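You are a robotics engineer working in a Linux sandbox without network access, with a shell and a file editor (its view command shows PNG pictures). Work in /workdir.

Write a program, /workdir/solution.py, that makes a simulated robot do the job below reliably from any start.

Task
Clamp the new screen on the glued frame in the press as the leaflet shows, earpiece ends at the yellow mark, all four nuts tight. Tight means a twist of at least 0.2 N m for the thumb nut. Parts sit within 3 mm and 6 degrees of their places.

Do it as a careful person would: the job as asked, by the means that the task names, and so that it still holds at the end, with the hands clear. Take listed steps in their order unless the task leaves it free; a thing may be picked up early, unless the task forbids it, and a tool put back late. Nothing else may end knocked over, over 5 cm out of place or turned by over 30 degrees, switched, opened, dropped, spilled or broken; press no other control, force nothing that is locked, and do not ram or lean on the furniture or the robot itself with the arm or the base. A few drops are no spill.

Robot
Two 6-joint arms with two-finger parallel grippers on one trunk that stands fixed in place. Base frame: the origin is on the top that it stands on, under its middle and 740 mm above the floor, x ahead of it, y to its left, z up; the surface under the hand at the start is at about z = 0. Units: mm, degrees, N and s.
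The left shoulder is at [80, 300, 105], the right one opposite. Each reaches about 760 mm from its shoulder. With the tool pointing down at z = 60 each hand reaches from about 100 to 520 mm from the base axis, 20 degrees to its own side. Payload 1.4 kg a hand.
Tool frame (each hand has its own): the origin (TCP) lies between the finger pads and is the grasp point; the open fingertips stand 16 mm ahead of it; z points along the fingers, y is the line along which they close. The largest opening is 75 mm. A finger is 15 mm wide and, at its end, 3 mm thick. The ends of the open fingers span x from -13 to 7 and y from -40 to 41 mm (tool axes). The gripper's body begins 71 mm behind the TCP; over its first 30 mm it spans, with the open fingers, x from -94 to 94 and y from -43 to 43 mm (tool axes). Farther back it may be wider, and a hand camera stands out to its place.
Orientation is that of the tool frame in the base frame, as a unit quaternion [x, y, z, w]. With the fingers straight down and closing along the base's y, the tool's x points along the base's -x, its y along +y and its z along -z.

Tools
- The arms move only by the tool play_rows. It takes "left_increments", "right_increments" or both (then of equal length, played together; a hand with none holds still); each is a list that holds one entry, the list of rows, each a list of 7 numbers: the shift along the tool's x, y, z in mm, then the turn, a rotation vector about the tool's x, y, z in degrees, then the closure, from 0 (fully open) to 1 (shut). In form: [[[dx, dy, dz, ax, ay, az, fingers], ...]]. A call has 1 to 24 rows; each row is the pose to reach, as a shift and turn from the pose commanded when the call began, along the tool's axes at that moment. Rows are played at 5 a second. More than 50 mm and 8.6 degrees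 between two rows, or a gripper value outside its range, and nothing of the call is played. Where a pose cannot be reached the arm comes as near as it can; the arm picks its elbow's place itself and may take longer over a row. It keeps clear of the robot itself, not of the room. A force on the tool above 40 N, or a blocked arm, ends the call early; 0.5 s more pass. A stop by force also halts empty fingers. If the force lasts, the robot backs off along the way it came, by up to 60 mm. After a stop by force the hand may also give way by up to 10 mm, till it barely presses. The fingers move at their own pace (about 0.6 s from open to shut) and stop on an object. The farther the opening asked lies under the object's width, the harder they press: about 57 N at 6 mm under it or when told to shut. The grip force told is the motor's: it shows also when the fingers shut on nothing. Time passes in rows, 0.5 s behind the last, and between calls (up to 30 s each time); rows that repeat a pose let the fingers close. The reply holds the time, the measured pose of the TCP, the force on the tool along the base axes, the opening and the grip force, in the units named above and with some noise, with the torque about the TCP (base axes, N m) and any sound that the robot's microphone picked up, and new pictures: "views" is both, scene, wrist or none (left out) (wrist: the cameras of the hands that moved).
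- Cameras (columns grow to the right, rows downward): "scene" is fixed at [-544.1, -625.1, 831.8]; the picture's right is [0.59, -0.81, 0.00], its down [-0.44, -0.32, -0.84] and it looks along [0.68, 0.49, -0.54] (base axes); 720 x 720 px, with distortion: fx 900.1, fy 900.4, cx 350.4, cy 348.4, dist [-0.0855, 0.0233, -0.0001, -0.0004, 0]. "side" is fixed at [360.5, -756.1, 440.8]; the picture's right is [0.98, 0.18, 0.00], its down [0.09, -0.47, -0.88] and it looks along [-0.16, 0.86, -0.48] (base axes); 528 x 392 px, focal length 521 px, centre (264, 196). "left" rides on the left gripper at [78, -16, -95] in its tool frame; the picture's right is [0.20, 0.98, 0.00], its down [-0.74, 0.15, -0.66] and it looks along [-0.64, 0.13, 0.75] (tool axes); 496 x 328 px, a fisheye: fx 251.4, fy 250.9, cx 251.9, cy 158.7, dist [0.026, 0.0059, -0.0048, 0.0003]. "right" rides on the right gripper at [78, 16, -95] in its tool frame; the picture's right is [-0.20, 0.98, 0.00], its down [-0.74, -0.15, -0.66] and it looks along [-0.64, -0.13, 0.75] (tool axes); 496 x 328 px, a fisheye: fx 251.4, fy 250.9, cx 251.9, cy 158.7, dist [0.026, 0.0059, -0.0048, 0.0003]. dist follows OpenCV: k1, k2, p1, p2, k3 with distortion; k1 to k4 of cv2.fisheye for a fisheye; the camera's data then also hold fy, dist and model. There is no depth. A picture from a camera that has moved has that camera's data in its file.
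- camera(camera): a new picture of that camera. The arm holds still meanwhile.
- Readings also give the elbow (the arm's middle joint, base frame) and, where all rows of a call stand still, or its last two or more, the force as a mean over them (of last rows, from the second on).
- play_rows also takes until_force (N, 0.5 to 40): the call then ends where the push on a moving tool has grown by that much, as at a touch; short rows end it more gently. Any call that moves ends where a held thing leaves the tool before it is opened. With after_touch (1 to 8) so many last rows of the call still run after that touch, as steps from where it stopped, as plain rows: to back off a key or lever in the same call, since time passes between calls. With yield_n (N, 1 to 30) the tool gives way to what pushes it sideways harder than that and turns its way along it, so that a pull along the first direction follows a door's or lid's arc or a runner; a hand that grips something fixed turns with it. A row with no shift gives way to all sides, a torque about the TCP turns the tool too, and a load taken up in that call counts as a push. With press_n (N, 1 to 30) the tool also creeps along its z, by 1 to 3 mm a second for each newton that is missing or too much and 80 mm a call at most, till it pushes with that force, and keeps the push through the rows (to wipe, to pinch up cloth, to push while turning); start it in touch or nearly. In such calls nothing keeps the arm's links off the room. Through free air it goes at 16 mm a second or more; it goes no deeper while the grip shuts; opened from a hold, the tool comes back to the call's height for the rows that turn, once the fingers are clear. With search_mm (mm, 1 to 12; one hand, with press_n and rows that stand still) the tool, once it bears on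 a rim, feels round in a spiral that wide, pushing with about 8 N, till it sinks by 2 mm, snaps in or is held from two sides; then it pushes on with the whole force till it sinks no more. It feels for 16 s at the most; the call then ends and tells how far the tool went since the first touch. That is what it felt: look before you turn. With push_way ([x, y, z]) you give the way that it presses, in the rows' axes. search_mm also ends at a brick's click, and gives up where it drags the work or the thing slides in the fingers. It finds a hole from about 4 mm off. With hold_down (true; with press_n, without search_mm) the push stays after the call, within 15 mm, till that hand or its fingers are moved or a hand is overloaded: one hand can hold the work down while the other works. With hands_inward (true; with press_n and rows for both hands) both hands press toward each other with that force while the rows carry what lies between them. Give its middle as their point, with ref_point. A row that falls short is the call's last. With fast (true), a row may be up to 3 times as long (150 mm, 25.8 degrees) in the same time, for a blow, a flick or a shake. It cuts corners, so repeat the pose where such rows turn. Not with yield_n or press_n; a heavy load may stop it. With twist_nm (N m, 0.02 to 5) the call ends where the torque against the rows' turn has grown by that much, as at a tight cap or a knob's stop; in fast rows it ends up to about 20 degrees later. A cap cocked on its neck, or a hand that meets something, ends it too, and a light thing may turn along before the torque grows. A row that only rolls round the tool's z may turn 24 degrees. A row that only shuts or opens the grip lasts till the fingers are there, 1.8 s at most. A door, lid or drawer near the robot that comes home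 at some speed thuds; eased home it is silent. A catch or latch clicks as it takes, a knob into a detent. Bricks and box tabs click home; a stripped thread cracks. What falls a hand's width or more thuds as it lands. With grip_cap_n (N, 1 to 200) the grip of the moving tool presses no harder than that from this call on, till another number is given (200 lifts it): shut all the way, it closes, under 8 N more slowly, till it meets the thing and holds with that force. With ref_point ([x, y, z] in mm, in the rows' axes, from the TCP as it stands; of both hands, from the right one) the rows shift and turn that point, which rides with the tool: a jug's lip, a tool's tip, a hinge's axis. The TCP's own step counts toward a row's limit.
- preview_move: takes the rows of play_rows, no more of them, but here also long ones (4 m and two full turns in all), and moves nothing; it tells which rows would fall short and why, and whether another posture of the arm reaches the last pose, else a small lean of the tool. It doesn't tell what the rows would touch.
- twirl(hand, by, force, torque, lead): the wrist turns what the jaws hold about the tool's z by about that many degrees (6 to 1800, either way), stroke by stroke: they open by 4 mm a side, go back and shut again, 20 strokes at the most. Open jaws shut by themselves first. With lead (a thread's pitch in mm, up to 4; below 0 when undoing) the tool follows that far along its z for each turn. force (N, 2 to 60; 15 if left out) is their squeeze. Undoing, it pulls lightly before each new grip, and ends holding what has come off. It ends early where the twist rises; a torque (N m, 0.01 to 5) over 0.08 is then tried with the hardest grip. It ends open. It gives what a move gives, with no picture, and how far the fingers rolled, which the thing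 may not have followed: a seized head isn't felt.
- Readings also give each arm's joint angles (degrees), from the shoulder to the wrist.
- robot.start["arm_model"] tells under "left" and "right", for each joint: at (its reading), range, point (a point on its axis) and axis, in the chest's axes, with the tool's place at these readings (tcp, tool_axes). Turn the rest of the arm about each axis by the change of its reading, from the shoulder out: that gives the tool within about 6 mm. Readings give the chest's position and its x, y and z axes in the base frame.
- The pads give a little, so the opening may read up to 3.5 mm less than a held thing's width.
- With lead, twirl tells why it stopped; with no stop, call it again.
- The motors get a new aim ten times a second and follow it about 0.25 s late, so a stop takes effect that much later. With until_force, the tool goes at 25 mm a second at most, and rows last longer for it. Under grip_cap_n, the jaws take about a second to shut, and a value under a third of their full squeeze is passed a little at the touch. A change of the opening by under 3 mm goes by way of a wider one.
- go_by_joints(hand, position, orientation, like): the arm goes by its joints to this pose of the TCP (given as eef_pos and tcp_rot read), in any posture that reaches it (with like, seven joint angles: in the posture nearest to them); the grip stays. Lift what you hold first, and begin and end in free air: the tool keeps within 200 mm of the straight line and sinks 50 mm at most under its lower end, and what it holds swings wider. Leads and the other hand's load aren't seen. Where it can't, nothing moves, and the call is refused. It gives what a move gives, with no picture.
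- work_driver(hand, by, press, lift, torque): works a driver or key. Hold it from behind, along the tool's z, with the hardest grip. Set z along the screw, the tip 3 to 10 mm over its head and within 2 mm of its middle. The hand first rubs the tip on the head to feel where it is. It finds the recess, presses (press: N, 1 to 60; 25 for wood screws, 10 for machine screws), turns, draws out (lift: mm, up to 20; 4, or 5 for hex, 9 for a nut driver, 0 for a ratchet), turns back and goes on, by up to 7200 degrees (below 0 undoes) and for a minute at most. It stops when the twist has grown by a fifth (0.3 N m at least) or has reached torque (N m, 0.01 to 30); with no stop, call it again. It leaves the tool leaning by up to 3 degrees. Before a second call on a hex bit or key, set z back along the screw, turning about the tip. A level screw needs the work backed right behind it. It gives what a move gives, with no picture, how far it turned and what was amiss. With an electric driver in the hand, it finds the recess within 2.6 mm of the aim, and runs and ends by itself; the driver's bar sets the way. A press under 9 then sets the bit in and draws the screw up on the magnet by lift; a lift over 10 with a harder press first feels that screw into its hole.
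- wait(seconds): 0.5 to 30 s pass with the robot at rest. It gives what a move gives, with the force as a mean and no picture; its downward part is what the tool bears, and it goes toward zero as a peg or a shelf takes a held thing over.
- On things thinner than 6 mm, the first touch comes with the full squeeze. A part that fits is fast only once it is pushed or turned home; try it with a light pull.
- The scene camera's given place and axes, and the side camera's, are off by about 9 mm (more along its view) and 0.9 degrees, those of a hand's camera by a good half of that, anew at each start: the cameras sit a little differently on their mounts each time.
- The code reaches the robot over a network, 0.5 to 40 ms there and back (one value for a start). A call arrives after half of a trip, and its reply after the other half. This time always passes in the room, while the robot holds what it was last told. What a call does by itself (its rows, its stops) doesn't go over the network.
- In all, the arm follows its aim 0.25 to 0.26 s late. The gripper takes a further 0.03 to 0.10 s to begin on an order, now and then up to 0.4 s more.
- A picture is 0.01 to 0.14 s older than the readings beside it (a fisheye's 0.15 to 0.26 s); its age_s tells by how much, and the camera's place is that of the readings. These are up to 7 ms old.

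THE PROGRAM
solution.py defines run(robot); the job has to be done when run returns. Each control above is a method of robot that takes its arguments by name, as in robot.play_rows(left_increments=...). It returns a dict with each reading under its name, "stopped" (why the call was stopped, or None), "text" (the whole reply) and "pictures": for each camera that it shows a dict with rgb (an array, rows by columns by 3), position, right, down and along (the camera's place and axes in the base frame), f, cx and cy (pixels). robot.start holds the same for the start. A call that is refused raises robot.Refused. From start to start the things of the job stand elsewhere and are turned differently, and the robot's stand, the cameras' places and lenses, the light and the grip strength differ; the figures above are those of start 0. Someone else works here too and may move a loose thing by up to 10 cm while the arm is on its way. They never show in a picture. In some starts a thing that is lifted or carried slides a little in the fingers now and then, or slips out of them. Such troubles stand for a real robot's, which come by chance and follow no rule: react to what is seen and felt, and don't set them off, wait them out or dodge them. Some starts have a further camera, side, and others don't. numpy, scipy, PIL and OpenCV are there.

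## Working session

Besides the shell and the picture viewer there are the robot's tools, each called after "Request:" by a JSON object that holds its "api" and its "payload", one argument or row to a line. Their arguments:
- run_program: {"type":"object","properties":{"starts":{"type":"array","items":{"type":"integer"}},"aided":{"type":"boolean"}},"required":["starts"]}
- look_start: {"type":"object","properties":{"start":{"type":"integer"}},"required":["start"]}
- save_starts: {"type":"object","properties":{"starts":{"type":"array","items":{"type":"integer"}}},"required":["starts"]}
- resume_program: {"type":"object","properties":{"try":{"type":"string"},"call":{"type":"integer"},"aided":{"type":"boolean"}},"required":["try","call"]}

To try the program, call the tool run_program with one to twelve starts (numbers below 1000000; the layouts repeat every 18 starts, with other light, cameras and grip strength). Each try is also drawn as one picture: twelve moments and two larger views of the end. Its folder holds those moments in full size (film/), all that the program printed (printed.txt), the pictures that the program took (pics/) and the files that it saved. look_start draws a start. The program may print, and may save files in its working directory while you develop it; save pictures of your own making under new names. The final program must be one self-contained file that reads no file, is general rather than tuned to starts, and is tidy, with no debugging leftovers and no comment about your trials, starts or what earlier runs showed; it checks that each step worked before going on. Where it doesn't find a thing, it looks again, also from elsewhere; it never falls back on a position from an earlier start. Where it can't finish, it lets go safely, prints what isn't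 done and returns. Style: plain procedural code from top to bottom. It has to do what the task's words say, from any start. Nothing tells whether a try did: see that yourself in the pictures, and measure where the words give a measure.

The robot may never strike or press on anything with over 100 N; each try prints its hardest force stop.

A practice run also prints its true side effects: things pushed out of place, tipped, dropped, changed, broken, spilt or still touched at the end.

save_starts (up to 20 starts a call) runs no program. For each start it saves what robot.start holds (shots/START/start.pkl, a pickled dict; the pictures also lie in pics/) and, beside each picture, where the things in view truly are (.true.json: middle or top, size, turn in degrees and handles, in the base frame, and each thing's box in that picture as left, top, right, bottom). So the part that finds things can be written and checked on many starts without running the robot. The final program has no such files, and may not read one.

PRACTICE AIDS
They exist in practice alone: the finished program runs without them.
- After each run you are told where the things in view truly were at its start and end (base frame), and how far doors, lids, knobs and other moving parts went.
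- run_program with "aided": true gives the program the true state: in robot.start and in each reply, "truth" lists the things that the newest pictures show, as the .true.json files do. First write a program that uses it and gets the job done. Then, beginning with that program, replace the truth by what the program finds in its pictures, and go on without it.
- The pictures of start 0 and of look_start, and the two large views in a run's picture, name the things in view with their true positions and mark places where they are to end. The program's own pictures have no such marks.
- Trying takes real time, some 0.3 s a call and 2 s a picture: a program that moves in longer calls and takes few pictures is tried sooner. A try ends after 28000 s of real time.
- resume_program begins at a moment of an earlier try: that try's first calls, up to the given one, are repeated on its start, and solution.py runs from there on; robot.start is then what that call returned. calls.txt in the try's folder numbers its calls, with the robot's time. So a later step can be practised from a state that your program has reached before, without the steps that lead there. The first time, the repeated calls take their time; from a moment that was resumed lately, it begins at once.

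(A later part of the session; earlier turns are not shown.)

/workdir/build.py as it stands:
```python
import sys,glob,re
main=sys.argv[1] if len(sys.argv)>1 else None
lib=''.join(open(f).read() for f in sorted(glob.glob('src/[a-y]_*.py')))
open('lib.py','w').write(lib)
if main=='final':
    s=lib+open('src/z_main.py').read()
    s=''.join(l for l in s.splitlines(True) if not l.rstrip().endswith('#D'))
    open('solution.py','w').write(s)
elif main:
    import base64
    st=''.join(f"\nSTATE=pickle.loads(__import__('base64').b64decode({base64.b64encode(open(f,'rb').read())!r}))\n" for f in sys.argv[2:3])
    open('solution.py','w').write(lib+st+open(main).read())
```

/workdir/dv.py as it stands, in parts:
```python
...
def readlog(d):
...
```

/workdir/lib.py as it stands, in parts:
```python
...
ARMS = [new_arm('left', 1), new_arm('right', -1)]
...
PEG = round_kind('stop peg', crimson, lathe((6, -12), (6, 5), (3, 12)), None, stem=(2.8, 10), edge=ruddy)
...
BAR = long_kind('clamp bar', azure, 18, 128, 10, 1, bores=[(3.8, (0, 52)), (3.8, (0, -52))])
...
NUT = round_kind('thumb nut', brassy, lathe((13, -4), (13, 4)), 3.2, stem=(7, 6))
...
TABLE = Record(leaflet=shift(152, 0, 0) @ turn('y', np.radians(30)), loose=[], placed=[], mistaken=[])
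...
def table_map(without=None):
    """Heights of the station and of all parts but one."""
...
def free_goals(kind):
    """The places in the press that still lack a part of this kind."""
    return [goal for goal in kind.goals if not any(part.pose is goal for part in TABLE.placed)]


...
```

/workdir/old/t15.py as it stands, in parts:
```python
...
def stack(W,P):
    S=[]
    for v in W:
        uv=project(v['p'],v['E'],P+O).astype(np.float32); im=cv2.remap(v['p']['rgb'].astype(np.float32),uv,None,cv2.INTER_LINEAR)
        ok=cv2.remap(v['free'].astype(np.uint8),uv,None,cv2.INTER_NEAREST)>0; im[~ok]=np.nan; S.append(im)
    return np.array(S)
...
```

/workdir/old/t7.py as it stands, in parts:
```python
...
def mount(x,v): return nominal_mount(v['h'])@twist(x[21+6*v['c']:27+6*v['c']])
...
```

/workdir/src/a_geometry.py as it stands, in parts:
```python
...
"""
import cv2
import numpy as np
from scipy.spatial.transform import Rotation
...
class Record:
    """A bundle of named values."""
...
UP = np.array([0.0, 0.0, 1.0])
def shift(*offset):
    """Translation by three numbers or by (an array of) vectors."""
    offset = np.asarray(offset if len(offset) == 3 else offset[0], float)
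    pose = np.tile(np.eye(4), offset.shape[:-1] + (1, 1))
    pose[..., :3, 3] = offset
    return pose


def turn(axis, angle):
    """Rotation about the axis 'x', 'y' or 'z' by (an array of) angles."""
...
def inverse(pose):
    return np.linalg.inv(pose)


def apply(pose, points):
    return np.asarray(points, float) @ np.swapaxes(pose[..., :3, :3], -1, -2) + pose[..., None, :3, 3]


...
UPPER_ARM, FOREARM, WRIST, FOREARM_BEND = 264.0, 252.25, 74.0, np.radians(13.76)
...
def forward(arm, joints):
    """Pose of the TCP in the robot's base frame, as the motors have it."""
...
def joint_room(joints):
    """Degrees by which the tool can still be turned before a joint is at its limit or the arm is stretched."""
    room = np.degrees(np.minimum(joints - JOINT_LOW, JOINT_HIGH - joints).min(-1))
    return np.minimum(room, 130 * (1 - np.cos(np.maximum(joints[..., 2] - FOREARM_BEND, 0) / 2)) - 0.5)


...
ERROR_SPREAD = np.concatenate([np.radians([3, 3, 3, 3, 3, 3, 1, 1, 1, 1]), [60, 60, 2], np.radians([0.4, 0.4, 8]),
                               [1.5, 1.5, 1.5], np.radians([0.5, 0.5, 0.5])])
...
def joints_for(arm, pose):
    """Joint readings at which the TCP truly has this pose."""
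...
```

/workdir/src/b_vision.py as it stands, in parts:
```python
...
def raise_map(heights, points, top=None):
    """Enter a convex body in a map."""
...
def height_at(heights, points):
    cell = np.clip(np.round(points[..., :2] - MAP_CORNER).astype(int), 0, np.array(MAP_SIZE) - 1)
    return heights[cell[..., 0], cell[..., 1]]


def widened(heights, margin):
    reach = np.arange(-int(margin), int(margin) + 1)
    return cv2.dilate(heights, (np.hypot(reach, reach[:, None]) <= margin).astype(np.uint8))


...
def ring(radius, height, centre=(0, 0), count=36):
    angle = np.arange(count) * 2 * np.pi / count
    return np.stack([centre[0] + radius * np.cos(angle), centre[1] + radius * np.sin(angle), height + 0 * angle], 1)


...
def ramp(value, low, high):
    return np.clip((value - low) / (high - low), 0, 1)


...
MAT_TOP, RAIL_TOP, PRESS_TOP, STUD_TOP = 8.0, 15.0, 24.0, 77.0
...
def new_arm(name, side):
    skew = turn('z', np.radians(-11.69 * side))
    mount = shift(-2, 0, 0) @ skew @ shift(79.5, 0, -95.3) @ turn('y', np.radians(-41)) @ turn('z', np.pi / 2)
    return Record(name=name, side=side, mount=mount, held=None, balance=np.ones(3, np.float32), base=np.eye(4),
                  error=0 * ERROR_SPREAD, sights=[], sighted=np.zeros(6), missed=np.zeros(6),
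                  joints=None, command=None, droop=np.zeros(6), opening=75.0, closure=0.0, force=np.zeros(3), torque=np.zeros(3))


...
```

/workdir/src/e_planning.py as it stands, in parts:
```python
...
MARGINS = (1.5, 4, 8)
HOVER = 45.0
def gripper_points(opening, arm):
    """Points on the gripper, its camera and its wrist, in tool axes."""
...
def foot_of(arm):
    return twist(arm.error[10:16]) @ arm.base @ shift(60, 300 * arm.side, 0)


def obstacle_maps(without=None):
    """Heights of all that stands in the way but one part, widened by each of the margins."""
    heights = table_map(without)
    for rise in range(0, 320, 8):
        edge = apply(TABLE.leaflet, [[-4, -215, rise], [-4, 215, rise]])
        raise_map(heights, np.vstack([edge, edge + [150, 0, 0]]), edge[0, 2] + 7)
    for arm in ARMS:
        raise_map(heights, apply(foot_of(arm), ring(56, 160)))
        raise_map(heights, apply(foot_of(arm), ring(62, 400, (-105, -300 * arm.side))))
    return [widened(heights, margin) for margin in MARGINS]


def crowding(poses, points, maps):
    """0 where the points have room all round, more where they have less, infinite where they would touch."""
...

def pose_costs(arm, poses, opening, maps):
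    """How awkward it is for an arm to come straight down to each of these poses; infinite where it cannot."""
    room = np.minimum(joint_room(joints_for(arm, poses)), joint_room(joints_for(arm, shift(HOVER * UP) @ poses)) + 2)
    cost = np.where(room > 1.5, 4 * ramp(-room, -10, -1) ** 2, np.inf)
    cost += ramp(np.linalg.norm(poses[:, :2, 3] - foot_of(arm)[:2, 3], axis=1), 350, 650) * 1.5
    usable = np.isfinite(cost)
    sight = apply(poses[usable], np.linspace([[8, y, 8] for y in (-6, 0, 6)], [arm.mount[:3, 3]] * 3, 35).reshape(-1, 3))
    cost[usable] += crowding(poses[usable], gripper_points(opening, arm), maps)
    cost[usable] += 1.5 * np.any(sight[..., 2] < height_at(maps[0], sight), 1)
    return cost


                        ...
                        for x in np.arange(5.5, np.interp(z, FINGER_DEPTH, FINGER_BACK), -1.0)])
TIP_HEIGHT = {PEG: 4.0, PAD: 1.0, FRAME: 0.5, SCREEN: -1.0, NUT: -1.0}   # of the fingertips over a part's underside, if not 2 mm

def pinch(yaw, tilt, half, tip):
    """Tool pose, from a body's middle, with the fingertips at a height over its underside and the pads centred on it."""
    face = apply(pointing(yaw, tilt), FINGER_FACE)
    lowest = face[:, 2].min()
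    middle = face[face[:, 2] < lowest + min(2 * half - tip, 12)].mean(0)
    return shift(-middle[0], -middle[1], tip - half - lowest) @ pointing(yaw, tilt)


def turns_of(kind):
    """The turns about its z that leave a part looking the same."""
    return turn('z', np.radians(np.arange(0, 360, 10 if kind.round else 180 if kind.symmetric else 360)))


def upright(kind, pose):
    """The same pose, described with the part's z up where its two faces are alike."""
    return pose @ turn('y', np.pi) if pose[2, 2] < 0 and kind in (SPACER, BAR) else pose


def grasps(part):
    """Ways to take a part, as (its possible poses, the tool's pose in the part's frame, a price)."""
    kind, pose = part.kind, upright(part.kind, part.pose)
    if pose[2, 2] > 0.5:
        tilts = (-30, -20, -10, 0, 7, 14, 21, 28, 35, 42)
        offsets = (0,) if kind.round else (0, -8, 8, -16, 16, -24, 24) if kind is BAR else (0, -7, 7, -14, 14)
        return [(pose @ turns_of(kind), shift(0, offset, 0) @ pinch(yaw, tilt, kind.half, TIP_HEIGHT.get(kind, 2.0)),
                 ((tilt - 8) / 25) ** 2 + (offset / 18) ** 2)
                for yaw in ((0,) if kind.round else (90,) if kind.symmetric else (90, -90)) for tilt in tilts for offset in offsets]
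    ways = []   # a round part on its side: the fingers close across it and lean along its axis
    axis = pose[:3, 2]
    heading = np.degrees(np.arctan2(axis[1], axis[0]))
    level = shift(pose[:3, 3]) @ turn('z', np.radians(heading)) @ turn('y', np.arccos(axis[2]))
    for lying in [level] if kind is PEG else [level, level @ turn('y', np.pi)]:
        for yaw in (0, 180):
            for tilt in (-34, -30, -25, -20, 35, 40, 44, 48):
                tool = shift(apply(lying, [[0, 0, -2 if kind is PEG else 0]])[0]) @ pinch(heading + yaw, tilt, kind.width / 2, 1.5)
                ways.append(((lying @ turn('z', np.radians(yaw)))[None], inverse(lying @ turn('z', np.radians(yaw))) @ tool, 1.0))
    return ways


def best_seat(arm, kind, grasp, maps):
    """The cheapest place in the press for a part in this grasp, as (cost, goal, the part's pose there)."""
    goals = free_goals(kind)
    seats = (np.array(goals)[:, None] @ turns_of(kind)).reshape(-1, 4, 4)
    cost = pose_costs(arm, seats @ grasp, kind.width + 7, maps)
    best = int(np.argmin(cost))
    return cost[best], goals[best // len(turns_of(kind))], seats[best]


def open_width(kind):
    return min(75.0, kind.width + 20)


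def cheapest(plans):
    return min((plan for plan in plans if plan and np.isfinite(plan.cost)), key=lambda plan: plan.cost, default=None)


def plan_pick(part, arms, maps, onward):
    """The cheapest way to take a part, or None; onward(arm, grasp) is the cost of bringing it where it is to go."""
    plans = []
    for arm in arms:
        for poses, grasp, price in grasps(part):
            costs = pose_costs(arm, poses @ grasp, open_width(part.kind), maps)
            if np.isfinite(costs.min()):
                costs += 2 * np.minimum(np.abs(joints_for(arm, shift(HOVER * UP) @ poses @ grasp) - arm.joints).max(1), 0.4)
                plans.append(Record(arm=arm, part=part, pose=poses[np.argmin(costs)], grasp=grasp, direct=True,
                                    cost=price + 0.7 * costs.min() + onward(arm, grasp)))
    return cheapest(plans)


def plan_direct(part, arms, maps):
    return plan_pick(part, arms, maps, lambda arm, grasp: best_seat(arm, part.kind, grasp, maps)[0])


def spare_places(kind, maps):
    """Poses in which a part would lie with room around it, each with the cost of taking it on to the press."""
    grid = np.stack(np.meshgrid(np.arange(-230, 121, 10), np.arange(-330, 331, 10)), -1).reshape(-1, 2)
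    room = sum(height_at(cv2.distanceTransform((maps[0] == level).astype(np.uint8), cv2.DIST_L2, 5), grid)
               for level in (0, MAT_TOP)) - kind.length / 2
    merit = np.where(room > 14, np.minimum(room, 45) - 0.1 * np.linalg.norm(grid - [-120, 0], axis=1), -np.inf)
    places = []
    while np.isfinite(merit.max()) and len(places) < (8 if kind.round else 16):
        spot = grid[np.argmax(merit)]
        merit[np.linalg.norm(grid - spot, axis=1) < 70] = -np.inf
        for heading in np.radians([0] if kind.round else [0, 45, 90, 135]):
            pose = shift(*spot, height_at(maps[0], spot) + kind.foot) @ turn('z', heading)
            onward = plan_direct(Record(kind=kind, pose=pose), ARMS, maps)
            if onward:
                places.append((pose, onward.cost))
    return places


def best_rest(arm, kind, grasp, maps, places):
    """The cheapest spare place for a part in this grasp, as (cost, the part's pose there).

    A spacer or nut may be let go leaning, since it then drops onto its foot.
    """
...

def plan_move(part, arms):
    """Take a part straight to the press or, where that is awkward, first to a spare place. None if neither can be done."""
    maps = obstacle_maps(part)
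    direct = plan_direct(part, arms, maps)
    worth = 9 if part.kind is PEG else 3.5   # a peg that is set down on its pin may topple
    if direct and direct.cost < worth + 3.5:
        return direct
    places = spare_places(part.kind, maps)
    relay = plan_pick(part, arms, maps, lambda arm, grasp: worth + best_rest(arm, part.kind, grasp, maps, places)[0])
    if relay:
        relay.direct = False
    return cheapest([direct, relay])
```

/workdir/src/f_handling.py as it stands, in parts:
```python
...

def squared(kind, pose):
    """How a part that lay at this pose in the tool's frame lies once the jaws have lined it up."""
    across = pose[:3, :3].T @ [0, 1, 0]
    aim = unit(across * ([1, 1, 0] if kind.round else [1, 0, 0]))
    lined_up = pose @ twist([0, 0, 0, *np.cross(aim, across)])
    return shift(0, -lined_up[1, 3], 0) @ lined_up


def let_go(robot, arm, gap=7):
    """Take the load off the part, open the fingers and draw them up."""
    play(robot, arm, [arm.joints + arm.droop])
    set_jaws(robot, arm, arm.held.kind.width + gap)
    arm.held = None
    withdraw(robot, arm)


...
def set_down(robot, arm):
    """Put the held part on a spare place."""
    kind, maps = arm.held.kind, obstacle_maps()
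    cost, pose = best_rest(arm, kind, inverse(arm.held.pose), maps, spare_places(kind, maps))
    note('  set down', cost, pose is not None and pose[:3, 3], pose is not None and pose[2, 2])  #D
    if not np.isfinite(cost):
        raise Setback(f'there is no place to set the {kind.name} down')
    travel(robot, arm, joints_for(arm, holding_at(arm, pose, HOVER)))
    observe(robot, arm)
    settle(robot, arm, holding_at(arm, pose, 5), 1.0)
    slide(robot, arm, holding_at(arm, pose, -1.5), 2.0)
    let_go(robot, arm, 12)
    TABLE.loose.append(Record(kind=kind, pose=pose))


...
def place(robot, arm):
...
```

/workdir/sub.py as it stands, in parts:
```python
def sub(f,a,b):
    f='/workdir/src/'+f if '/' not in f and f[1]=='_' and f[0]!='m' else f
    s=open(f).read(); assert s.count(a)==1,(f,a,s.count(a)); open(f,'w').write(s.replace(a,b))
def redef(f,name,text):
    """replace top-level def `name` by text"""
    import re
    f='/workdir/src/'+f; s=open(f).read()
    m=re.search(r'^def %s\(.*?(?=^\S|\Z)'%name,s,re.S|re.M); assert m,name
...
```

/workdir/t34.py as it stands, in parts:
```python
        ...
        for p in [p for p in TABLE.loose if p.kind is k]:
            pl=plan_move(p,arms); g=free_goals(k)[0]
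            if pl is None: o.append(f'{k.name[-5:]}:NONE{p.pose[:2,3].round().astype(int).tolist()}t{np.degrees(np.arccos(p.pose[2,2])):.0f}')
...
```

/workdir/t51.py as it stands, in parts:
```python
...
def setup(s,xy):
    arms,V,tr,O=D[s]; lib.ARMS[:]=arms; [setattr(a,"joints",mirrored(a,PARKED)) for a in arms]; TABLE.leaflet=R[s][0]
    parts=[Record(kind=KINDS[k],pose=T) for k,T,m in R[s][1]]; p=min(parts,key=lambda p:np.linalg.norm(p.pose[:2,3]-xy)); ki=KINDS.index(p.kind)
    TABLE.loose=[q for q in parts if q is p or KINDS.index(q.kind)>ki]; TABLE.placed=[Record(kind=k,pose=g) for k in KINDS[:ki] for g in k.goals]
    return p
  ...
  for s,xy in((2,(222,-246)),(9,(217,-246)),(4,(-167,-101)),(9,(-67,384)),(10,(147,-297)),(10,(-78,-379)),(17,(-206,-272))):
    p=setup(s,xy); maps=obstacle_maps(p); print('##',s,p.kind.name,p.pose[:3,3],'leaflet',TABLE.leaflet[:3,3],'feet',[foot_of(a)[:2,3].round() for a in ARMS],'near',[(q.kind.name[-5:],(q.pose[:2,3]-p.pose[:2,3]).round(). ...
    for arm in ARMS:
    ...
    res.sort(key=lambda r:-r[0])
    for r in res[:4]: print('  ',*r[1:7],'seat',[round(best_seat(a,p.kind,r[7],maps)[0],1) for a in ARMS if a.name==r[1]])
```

View /workdir/v/a.png

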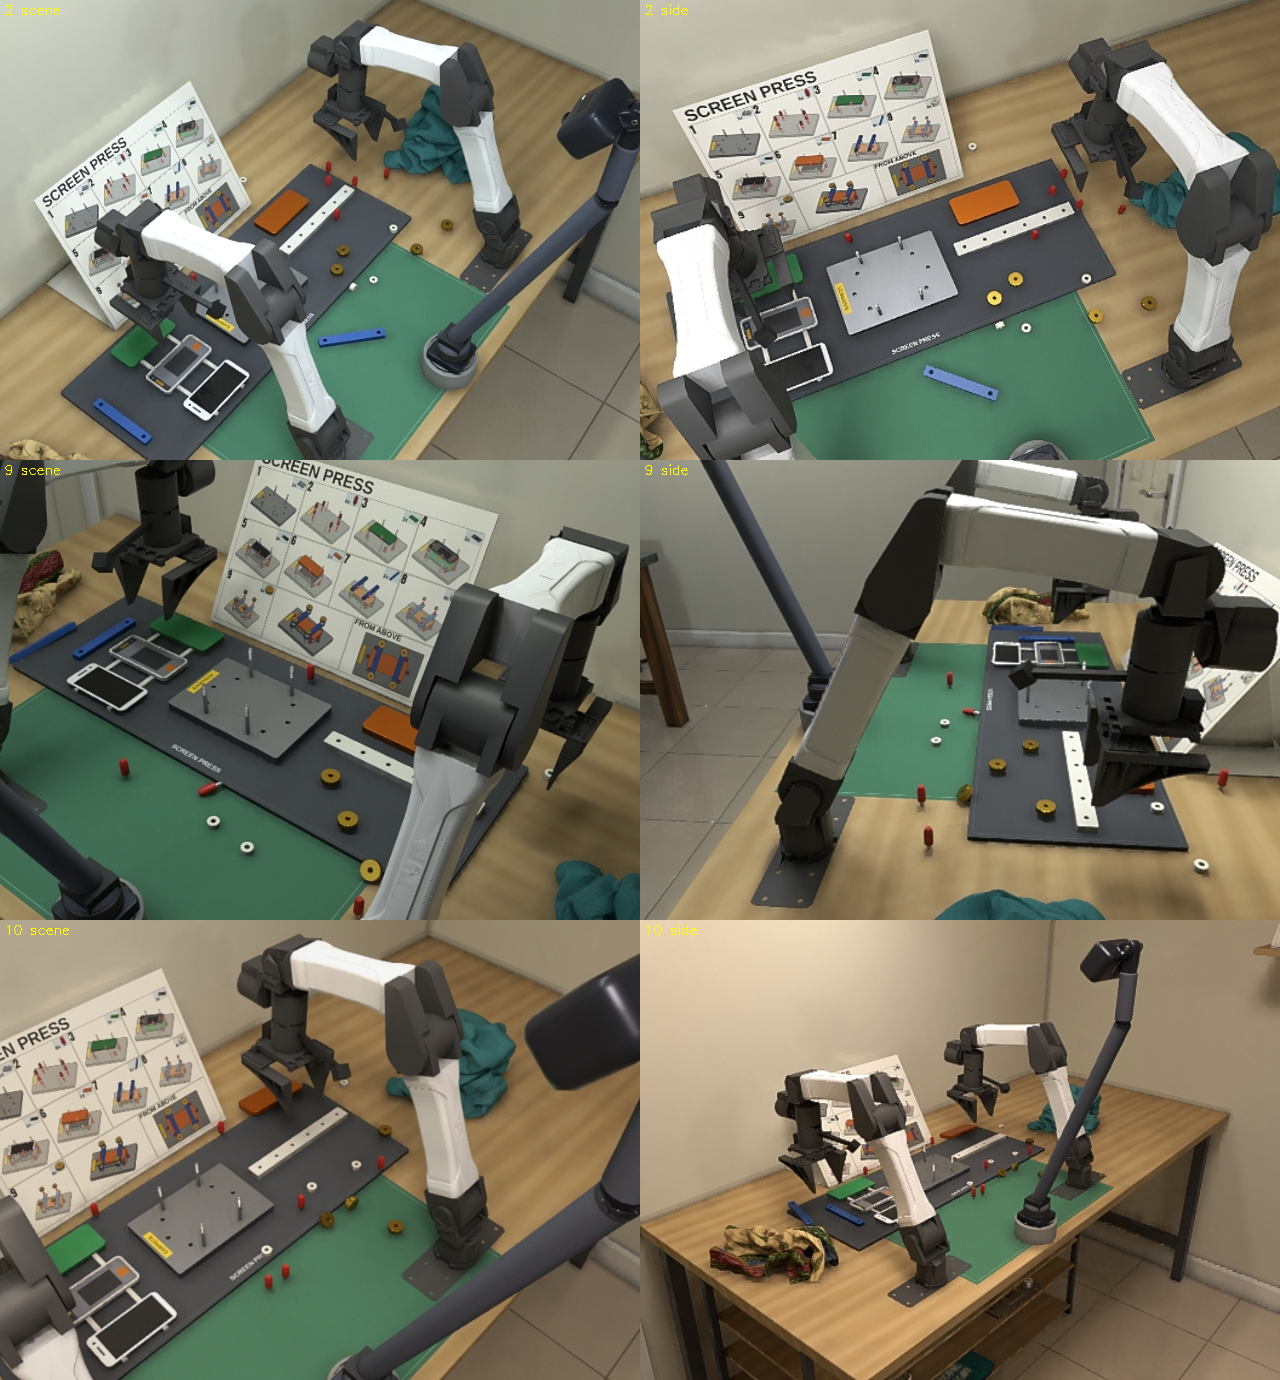

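```bash
cd /workdir && cp -r src old/src_ctx3 && python3 - <<'E'
from sub import *
F='e_planning.py'
redef(F,'obstacle_maps','''
def obstacle_maps(without=None):
    """Heights of all that stands in the way but one part, widened by each of the margins."""
    heights = table_map(without)
    for rise in range(0, 320, 8):
        edge = apply(TABLE.leaflet, [[-4, -212, rise], [-4, 212, rise]])
        raise_map(heights, np.vstack([edge, edge + [150, 0, 0]]), edge[0, 2] + 7)
    for arm in ARMS:
        raise_map(heights, apply(foot_of(arm), ring(38, 140)))
        raise_map(heights, apply(foot_of(arm), ring(62, 400, (-105, -300 * arm.side))))
    return [widened(heights, margin) for margin in MARGINS]
''')
redef(F,'pose_costs','''
def elbow_room(arm, joints, points):
    """How near these points of the gripper come to the arm's own column and upper arm."""
    placed = apply(turn('z', -joints[:, 0]) @ shift(-60, -300 * arm.side, 0) @ forward(arm, joints), points) - [20, 0, 105]
    upper_arm = turn('y', joints[:, 1])[:, None, :3, 2]
    along = np.clip((placed * upper_arm).sum(2, keepdims=True), 0, UPPER_ARM)
    return np.linalg.norm(placed - along * upper_arm, axis=2).min(1)


def pose_costs(arm, poses, opening, maps):
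    """How awkward it is for an arm to come straight down to each of these poses; infinite where it cannot."""
    joints, points = joints_for(arm, poses), gripper_points(opening, arm)
    room = np.minimum(joint_room(joints), joint_room(joints_for(arm, shift(HOVER * UP) @ poses)) + 2)
    cost = np.where(room > 1.5, 4 * ramp(-room, -10, -1) ** 2, np.inf)
    cost += ramp(np.linalg.norm(poses[:, :2, 3] - foot_of(arm)[:2, 3], axis=1), 350, 650) * 1.5
    for posture, price in arm.shunned:
        cost[np.abs(joints - posture).max(1) < np.radians(7)] += price
    usable = np.isfinite(cost)
    cost[usable] += crowding(poses[usable], points, maps)
    usable = np.isfinite(cost)
    sight = apply(poses[usable], np.linspace([[8, y, 8] for y in (-6, 0, 6)], [arm.mount[:3, 3]] * 3, 35).reshape(-1, 3))
    cost[usable] += 1.5 * np.any(sight[..., 2] < height_at(maps[0], sight), 1)
    cost[usable] += np.interp(elbow_room(arm, joints[usable], points[::3]), (25, 45, 60, 80), (30, 8, 3, 0))
    return cost
''')
redef(F,'grasps','''
def grasps(part):
    """Ways to take a part, as (its possible poses, the tool's pose in the part's frame, a price, whether it is square).

    A grasp that is not square to the part is only good for bringing it to a spare place.
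    """
    kind, pose, ways = part.kind, upright(part.kind, part.pose), []
    if pose[2, 2] > 0.5:
        poses = pose @ turns_of(kind)
        offsets = (0,) if kind.round else (0, -8, 8, -16, 16, -24, 24) if kind is BAR else (0, -7, 7, -14, 14)
        rolls = (0,) if kind.round or pose[2, 2] > 0.998 else (0, -5, 5, -10, 10)
        for yaw, tilt, lift in product((0,) if kind.round else (90,) if kind.symmetric else (90, -90), TILTS, (0, 1.5, 3.5)):
            tip = TIP_HEIGHT.get(kind, 2.0) + lift
            grasp = pinch(yaw, tilt, kind.half, tip)
            ways += [(poses, turn('y', np.radians(roll)) @ shift(0, offset, 0) @ grasp,
                      ((tilt - 8) / 25) ** 2 + (offset / 18) ** 2 + 0.7 * lift + abs(roll) / 5, roll == 0)
                     for offset, roll in product(offsets, rolls)
                     if tip + kind.width / 2 * np.radians(abs(roll)) < 2 * kind.half - 2.5]
        return ways
    # A round part on its side: the fingers close across it and lean along its axis.
    heading = np.degrees(np.arctan2(pose[1, 2], pose[0, 2]))
    level = shift(pose[:3, 3]) @ turn('z', np.radians(heading)) @ turn('y', np.arccos(pose[2, 2]))
    for face, yaw, tilt, skew in product((0,) if kind is PEG else (0, np.pi), (0, 180), TILTS, (0, -18, 18, -36, 36)):
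        lying = level @ turn('y', face) @ turn('z', np.radians(yaw))
        tool = shift(pose[:3, 3]) @ pinch(heading + yaw + skew, tilt, kind.width / 2, 1.5)
        ways.append((lying[None], inverse(lying) @ tool, 1 + abs(skew) / 9, skew == 0))
    return ways
''')
sub(F,"TIP_HEIGHT = {","TILTS = (-34, -27, -20, -10, 0, 7, 14, 21, 28, 35, 40, 44, 48, 51)\nTIP_HEIGHT = {")
sub('a_geometry.py','import cv2\n','from itertools import product\n\nimport cv2\n')
redef(F,'best_seat','''
def best_seat(arm, kind, grasp, maps):
    """The cheapest place in the press for a part in this grasp, as (cost, goal, the part's pose there)."""
    goals = free_goals(kind)
    seats = np.array(goals)[:, None] @ turns_of(kind)
    costs = pose_costs(arm, seats.reshape(-1, 4, 4) @ grasp, kind.width + 7, maps).reshape(len(goals), -1)
    if kind is NUT:   # it has to be turned clockwise from there
        costs = costs + sum(0.2 * np.isinf(np.roll(costs, steps, 1)) for steps in range(1, 16))
    best = np.unravel_index(np.argmin(costs), costs.shape)
    return costs[best], goals[best[0]], seats[best]
''')
redef(F,'plan_pick','''
def plan_pick(part, arms, maps, onward, direct):
    """The cheapest way to take a part, or None; onward(arm, grasp) is the cost of bringing it where it is to go."""
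    ways, plans, best = [way for way in grasps(part) if way[3] or not direct], [], None
    tools = np.array([poses @ grasp for poses, grasp, _, _ in ways])
    for arm in arms:
        costs = pose_costs(arm, tools.reshape(-1, 4, 4), open_width(part.kind), maps).reshape(len(ways), -1)
        costs += 2 * np.minimum(np.abs(joints_for(arm, shift(HOVER * UP) @ tools) - arm.joints).max(2), 0.4)
        plans += [Record(arm=arm, part=part, pose=poses[np.argmin(cost)], grasp=grasp, direct=direct, cost=price + 0.7 * cost.min())
                  for (poses, grasp, price, _), cost in zip(ways, costs) if np.isfinite(cost.min())]
    for plan in sorted(plans, key=lambda plan: plan.cost):
        if best and plan.cost >= best.cost:
            break
        plan.cost += onward(plan.arm, inverse(squared(part.kind, inverse(plan.grasp))))
        best = cheapest([best, plan])
    return best
''')
sub(F,"lambda arm, grasp: best_seat(arm, part.kind, grasp, maps)[0])","lambda arm, grasp: best_seat(arm, part.kind, grasp, maps)[0], True)")
redef(F,'spare_places','''
def spare_places(kind, maps):
    """Poses in which a part would lie with room around it, each with the cost of taking it on to the press."""
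    grid = np.stack(np.meshgrid(np.arange(-240, 121, 10), np.arange(-330, 331, 10)), -1).reshape(-1, 2)
    clearance = sum(cv2.distanceTransform((maps[0] == level).astype(np.uint8), cv2.DIST_L2, 5) for level in (0, MAT_TOP))
    attitudes = [turn('z', heading) for heading in np.radians([0] if kind.round else [0, 45, 90, 135])]
    if kind is PEG:
        attitudes += [turn('z', heading) @ turn('y', np.pi / 2) for heading in np.radians([135, 180, 225])]
    places = []
    for attitude in attitudes:
        spine = apply(attitude, np.outer(np.linspace(-0.5, 0.5, 12), [0, kind.length - kind.width, 0]))[:, :2]
        room = height_at(clearance, grid[:, None] + spine).min(1) - kind.width / 2
        merit = np.where(room > 16, np.minimum(room, 45) - 0.1 * np.linalg.norm(grid - [-120, 0], axis=1), -np.inf)
        for _ in range(8 if len(attitudes) == 1 else 4):
            if np.isfinite(merit.max()):
                spot = grid[np.argmax(merit)]
                merit[np.linalg.norm(grid - spot, axis=1) < 80] = -np.inf
                pose = shift(*spot, height_at(maps[0], spot) - apply(attitude, kind.solid)[:, 2].min()) @ attitude
                onward = plan_direct(Record(kind=kind, pose=pose), ARMS, maps)
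                places += [(pose, onward.cost)] if onward else []
    return places
''')
redef(F,'plan_move','''
def plan_move(part, arms):
    """Take a part straight to the press or, where that is awkward, first to a spare place. None if neither can be done."""
    maps = obstacle_maps(part)
    direct = plan_direct(part, arms, maps)
    worth = 9 if part.kind is PEG else 3.5   # a peg that is set down may topple or roll
    if direct and direct.cost < worth + 3.5:
        return direct
    places = spare_places(part.kind, maps)
    relay = plan_pick(part, arms, maps, lambda arm, grasp: worth + best_rest(arm, part.kind, grasp, maps, places)[0], False)
    return cheapest([direct, relay])
''')
s=open('src/f_handling.py').read(); i=s.index('def squared('); j=s.index('def let_go(')
sq=s[i:j]; open('src/f_handling.py','w').write(s[:i]+s[j:])
sub(F,'def best_seat(',sq+'def best_seat(')
sub('b_vision.py','error=0 * ERROR_SPREAD, sights=[],','error=0 * ERROR_SPREAD, sights=[], shunned=[],')
E
sed -i 's/\[setattr(a,"joints",mirrored(a,PARKED)) for a in arms\]/[(setattr(a,"joints",mirrored(a,PARKED)),setattr(a,"shunned",[])) for a in arms]/' t34.py t51.py
python3 build.py; python3 t34.py; python3 - <<'E'
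from dv import *
L,P=readlog('014_start3'); print({e['text'] for e in L if 'row ' not in e['text']})
E
```

```text
set()Traceback (most recent call last):
  File "/workdir/t34.py", line 10, in <module>
    pl=plan_move(p,arms); g=free_goals(k)[0]
  File "/workdir/lib.py", line 1140, in plan_move
    direct = plan_direct(part, arms, maps)
  File "/workdir/lib.py", line 1094, in plan_direct
    return plan_pick(part, arms, maps, lambda arm, grasp: best_seat(arm, part.kind, grasp, maps)[0], True)
  File "/workdir/lib.py", line 1082, in plan_pick
    costs += 2 * np.minimum(np.abs(joints_for(arm, shift(HOVER * UP) @ tools) - arm.joints).max(2), 0.4)
                                   ~~~~~~~~~~^^^^^^^^^^^^^^^^^^^^^^^^^^^^^^^^
  File "/workdir/lib.py", line 161, in joints_for
    joints = backward(arm, pose @ inverse(twist(arm.error[16:]) @ local_error(arm, joints)))
                                                                  ~~~~~~~~~~~^^^^^^^^^^^^^
  File "/workdir/lib.py", line 148, in local_error
    return twist(nearness[..., None] * arm.missed)
  File "/workdir/lib.py", line 57, in twist
    pose[..., :3, :3] = Rotation.from_rotvec(step[..., 3:].copy()).as_matrix()
                        ~~~~~~~~~~~~~~~~~~~~^^^^^^^^^^^^^^^^^^^^^^
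  File "scipy/spatial/transform/_rotation.pyx", line 1280, in scipy.spatial.transform._rotation.Rotation.from_rotvec
ValueError: Expected `rot_vec` to have shape (3,) or (N, 3), got (42, 36, 3)
```

```bash
cd /workdir && wc -l src/* && cat src/a_geometry.py && cat src/c_motion.py
```

```text
  178 src/a_geometry.py
  388 src/b_vision.py
   76 src/c_motion.py
  274 src/d_parts.py
  230 src/e_planning.py
  231 src/f_handling.py
   86 src/h_job.py
   15 src/y_debug.py
 1478 total
"""Clamp a new screen on a glued frame in the screen press.

All work is done in the frame of the press: origin on the table under the middle of its base plate, y toward the
yellow mark, z up. Units are mm, radians (degrees where said), N and N m. Poses are 4 x 4 matrices.
"""
from itertools import product

import cv2
import numpy as np
from scipy.spatial.transform import Rotation
import pickle, time  #D
def log(tag, **k):  #D
    with open('log.pkl', 'ab') as f: pickle.dump(dict(tag=tag, **k), f)  #D
def note(*a):  #D
    with open('notes.txt', 'a') as f: print(*[np.round(x, 2) if isinstance(x, (np.ndarray, float)) else str(x).replace('np.float64', '') for x in a], file=f)  #D
np.set_printoptions(precision=2, suppress=True, linewidth=200)  #D


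class Record:
    """A bundle of named values."""

    def __init__(self, **values):
        self.__dict__.update(values)


class Setback(Exception):
    """A step did not go as it should; the message says how."""


# ---------------------------------------------------------------- poses

UP = np.array([0.0, 0.0, 1.0])


def shift(*offset):
    """Translation by three numbers or by (an array of) vectors."""
    offset = np.asarray(offset if len(offset) == 3 else offset[0], float)
    pose = np.tile(np.eye(4), offset.shape[:-1] + (1, 1))
    pose[..., :3, 3] = offset
    return pose


def turn(axis, angle):
    """Rotation about the axis 'x', 'y' or 'z' by (an array of) angles."""
    i, j = {'x': (1, 2), 'y': (2, 0), 'z': (0, 1)}[axis]
    pose = np.tile(np.eye(4), np.shape(angle) + (1, 1))
    pose[..., i, i] = pose[..., j, j] = np.cos(angle)
    pose[..., j, i] = np.sin(angle)
    pose[..., i, j] = -np.sin(angle)
    return pose


def twist(step):
    """Pose of a shift and a rotation vector, given as six numbers."""
    step = np.asarray(step, float)
    pose = shift(step[..., :3])
    pose[..., :3, :3] = Rotation.from_rotvec(step[..., 3:].copy()).as_matrix()
    return pose


def step_between(start, end):
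    """The six numbers that lead from one pose to another, along the axes of the first."""
    change = inverse(start) @ end
    return np.concatenate([change[..., :3, 3], Rotation.from_matrix(change[..., :3, :3]).as_rotvec()], -1)


def inverse(pose):
    return np.linalg.inv(pose)


def apply(pose, points):
    return np.asarray(points, float) @ np.swapaxes(pose[..., :3, :3], -1, -2) + pose[..., None, :3, 3]


def unit(vectors):
    return vectors / np.maximum(np.linalg.norm(vectors, axis=-1, keepdims=True), 1e-9)


def heading_of(pose):
    return np.arctan2(-pose[0, 1], pose[1, 1])


def pointing(yaw, tilt):
    """Tool axes with the fingers down, then tipped by tilt toward the heading yaw (both in degrees)."""
    return turn('z', np.radians(yaw)) @ turn('y', np.pi - np.radians(tilt))


# ---------------------------------------------------------------- the arms

UPPER_ARM, FOREARM, WRIST, FOREARM_BEND = 264.0, 252.25, 74.0, np.radians(13.76)
TCP_FROM_WRIST = np.array([44.0, 0.0, 166.3])
JOINT_LOW = np.radians([-140, -88, 2, -88, -88, -118])
JOINT_HIGH = np.radians([140, 118, 175, 88, 88, 118])
FRICTION_LAG = np.radians([0.25, 0.7, 0.65, 0.45, 0.42, 0.42])   # how far each joint trails its command


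def forward(arm, joints):
    """Pose of the TCP in the robot's base frame, as the motors have it."""
    swing, shoulder, elbow, bend, side, roll = np.moveaxis(joints, -1, 0)
    pitches = np.stack([shoulder, shoulder + elbow - FOREARM_BEND, shoulder + elbow + bend], -1)
    lengths = [UPPER_ARM, FOREARM, WRIST]
    wrist = np.stack([20 + np.sin(pitches) @ lengths, 0 * swing, 105 + np.cos(pitches) @ lengths], -1)
    return (shift(60, 300 * arm.side, 0) @ turn('z', swing) @ shift(wrist) @ turn('y', pitches[..., 2])
            @ turn('x', side) @ turn('z', roll) @ shift(TCP_FROM_WRIST))


def backward(arm, pose):
    """Joint angles for a pose of the TCP in the robot's base frame."""
    wrist = pose[..., :3, 3] - pose[..., :3, :3] @ TCP_FROM_WRIST - [60, 300 * arm.side, 105]
    swing = np.arctan2(wrist[..., 1], wrist[..., 0])
    axes = turn('z', -swing) @ pose
    pitch = np.arctan2(axes[..., 0, 2], axes[..., 2, 2]) % (2 * np.pi)
    out = np.hypot(wrist[..., 0], wrist[..., 1]) - 20 - WRIST * np.sin(pitch)
    up = wrist[..., 2] - WRIST * np.cos(pitch)
    fold = np.arccos(np.clip((out ** 2 + up ** 2 - UPPER_ARM ** 2 - FOREARM ** 2) / (2 * UPPER_ARM * FOREARM), -1, 1))
    shoulder = np.arctan2(out, up) - np.arctan2(FOREARM * np.sin(fold), UPPER_ARM + FOREARM * np.cos(fold))
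    elbow = fold + FOREARM_BEND
    return np.stack([swing, shoulder, elbow, pitch - shoulder - elbow, -np.arcsin(np.clip(axes[..., 1, 2], -1, 1)),
                     np.arctan2(axes[..., 1, 0], axes[..., 1, 1])], -1)


def joint_room(joints):
    """Degrees by which the tool can still be turned before a joint is at its limit or the arm is stretched."""
    room = np.degrees(np.minimum(joints - JOINT_LOW, JOINT_HIGH - joints).min(-1))
    return np.minimum(room, 130 * (1 - np.cos(np.maximum(joints[..., 2] - FOREARM_BEND, 0) / 2)) - 0.5)


# The true tool differs from the reading by joint offsets (6), sag under weight (4), the place of the arm's foot (6)
# and the seat of the gripper (6). These are the sizes to expect.
ERROR_SPREAD = np.concatenate([np.radians([3, 3, 3, 3, 3, 3, 1, 1, 1, 1]), [60, 60, 2], np.radians([0.4, 0.4, 8]),
                               [1.5, 1.5, 1.5], np.radians([0.5, 0.5, 0.5])])


def joint_error(joints, error):
    shoulder, elbow, bend, side = np.moveaxis(joints[..., 1:5], -1, 0)
    upper, fore, hand = np.sin(shoulder), np.sin(shoulder + elbow - FOREARM_BEND), np.sin(shoulder + elbow + bend)
    load = np.stack([0 * side, upper + 0.6 * fore + 0.3 * hand, fore + 0.5 * hand, hand, np.sin(side), 0 * side], -1)
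    return error[:6] + load * np.concatenate([[0], error[6:10], [0]])


def modelled_pose(arm, joints, error):
    return twist(error[10:16]) @ arm.base @ forward(arm, joints + joint_error(joints, error)) @ twist(error[16:])


def local_error(arm, joints):
    """What the model missed at the arm's last sight of the press, fading with the distance from that posture."""
    nearness = np.exp(-np.sum((joints - arm.sighted) ** 2, -1) / (2 * np.radians(15) ** 2))
    return twist(nearness[..., None] * arm.missed)


def true_pose(arm, joints):
    """Pose of the TCP in the frame of the press for these joint readings."""
    return modelled_pose(arm, joints, arm.error) @ local_error(arm, joints)


def joints_for(arm, pose):
    """Joint readings at which the TCP truly has this pose."""
    pose = inverse(twist(arm.error[10:16]) @ arm.base) @ pose
    joints = backward(arm, pose)
    joints = joints - joint_error(joints, arm.error)
    joints = backward(arm, pose @ inverse(twist(arm.error[16:]) @ local_error(arm, joints)))
    return joints - joint_error(joints - arm.error[:6], arm.error)


def learn_arm_error(arm):
    """Fit the error model to all sights of the press that this arm has had."""
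    joints, poses, scales = (np.array(column) for column in zip(*arm.sights))
    scaled = arm.error / ERROR_SPREAD
    for _ in range(3):
        trials = scaled + np.vstack([0 * scaled, 1e-4 * np.eye(len(scaled))])
        misses = np.array([step_between(modelled_pose(arm, joints, trial * ERROR_SPREAD), poses) for trial in trials])
        misses = np.einsum('tni,nij->tnj', misses, scales)
        squares = (misses[0] ** 2).sum(1)
        weight = np.repeat(1 / (1 + squares / max(15, np.median(squares))), 6)
        slope = (misses[1:] - misses[0]).reshape(len(scaled), -1) / 1e-4
        scaled = scaled - np.linalg.solve(slope * weight @ slope.T + np.eye(len(scaled)),
                                          slope * weight @ misses[0].ravel() + scaled)
    arm.error = scaled * ERROR_SPREAD


# ---------------------------------------------------------------- moving

ARMS = [new_arm('left', 1), new_arm('right', -1)]


def take_readings(reply):
    for arm in ARMS:
        pose = shift(reply[arm.name + '_eef_pos'])
        pose[:3, :3] = Rotation.from_quat(reply[arm.name + '_tcp_rot']).as_matrix()
        arm.joints = backward(arm, pose)
        arm.opening = reply[arm.name + '_gripper_width']
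        arm.force = np.array(reply[arm.name + '_ft_force'], float)
        arm.torque = np.array(reply[arm.name + '_ft_torque'], float)
    arm.time = reply['t']  #D
    return reply


def restart_rows(robot, arm, joints):
    """Go to these joint angles by an absolute move, so that the pose from which rows count is known."""
    joints = np.clip(joints, JOINT_LOW + 0.02, JOINT_HIGH - 0.02)
    pose = forward(arm, joints)
    take_readings(robot.go_by_joints(hand=arm.name, position=pose[:3, 3].tolist(),
                                     orientation=Rotation.from_matrix(pose[:3, :3]).as_quat().tolist()))
    arm.command = joints


def play(robot, arm, postures, closure=None, may_stop=False, **options):
    """Command these postures, as a rule one a row, and give the reply. Raises Setback where the robot stops early."""
    postures = np.clip(postures, JOINT_LOW + 0.005, JOINT_HIGH - 0.005)
    postures = np.vstack([between(arm, start, end, 49) for start, end in zip([arm.command, *postures], postures)])
    if closure is not None:
        arm.closure = closure
    for first in range(0, len(postures), 24):
        steps = step_between(forward(arm, arm.command), forward(arm, postures[first:first + 24]))
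        rows = np.column_stack([steps[:, :3], np.degrees(steps[:, 3:]), np.full(len(steps), arm.closure)])
        reply = take_readings(robot.play_rows(**{arm.name + '_increments': [rows.tolist()]}, **options))
        arm.command = postures[first:first + 24][-1]
        log('play', h=arm.name, cmd=arm.command, q=arm.joints, F=arm.force, M=arm.torque, w=arm.opening, t=reply['t'], text=reply['text'], truth=reply.get('truth'), T=true_pose(arm, arm.joints))  #D
        if reply['stopped'] or 'press_n' in options:
            note('  stop:', reply['stopped'], [l for l in reply['text'].splitlines() if 'since' in l or 'sound' in l or 'hear' in l])  #D
            restart_rows(robot, arm, arm.joints + arm.droop)
            if not may_stop:
                raise Setback(f"the {arm.name} arm stopped: {reply['stopped']}")
            break
    return reply


def between(arm, start, end, stride):
    """Postures that lead from one posture to another in rows of at most stride mm, with an easy start and end."""
    for count in range(1, 200):
        share = np.arange(count + 1) / count
        postures = start + (end - start) * (share - 0.6 * np.sin(2 * np.pi * share) / (2 * np.pi))[:, None]
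        poses = forward(arm, postures)
        steps = step_between(poses[:-1], poses[1:])
        if np.linalg.norm(steps[:, :3], axis=1).max() < stride and np.linalg.norm(steps[:, 3:], axis=1).max() < 0.142:
            return postures[1:]


def glide(robot, arm, *stations, stride=40.0, closure=None):
    """Move through these postures by the joints."""
    legs = [between(arm, start, end, stride) for start, end in zip((arm.command,) + stations, stations)]
    play(robot, arm, np.vstack(legs), closure)


def look(robot, arm):
    """A picture from the arm's camera, taken at rest."""
    picture = play(robot, arm, [arm.command], views='wrist')['pictures'][arm.name]
    log('pic', h=arm.name, q=arm.joints, w=arm.opening, pic={k: v for k, v in picture.items() if k != 'rgb'}, cam=true_pose(arm, arm.joints) @ arm.mount, mount=arm.mount, balance=arm.balance, held=arm.held and (arm.held.kind.name, arm.held.pose), state=snapshot(), sig=picture['rgb'][100, 100:140].copy())  #D
    return make_view(arm, picture)


def mirrored(arm, degrees):
    """A posture of the left arm, or its mirror image for the right one."""
    return np.radians(degrees) * [arm.side, 1, 1, 1, arm.side, arm.side]
```

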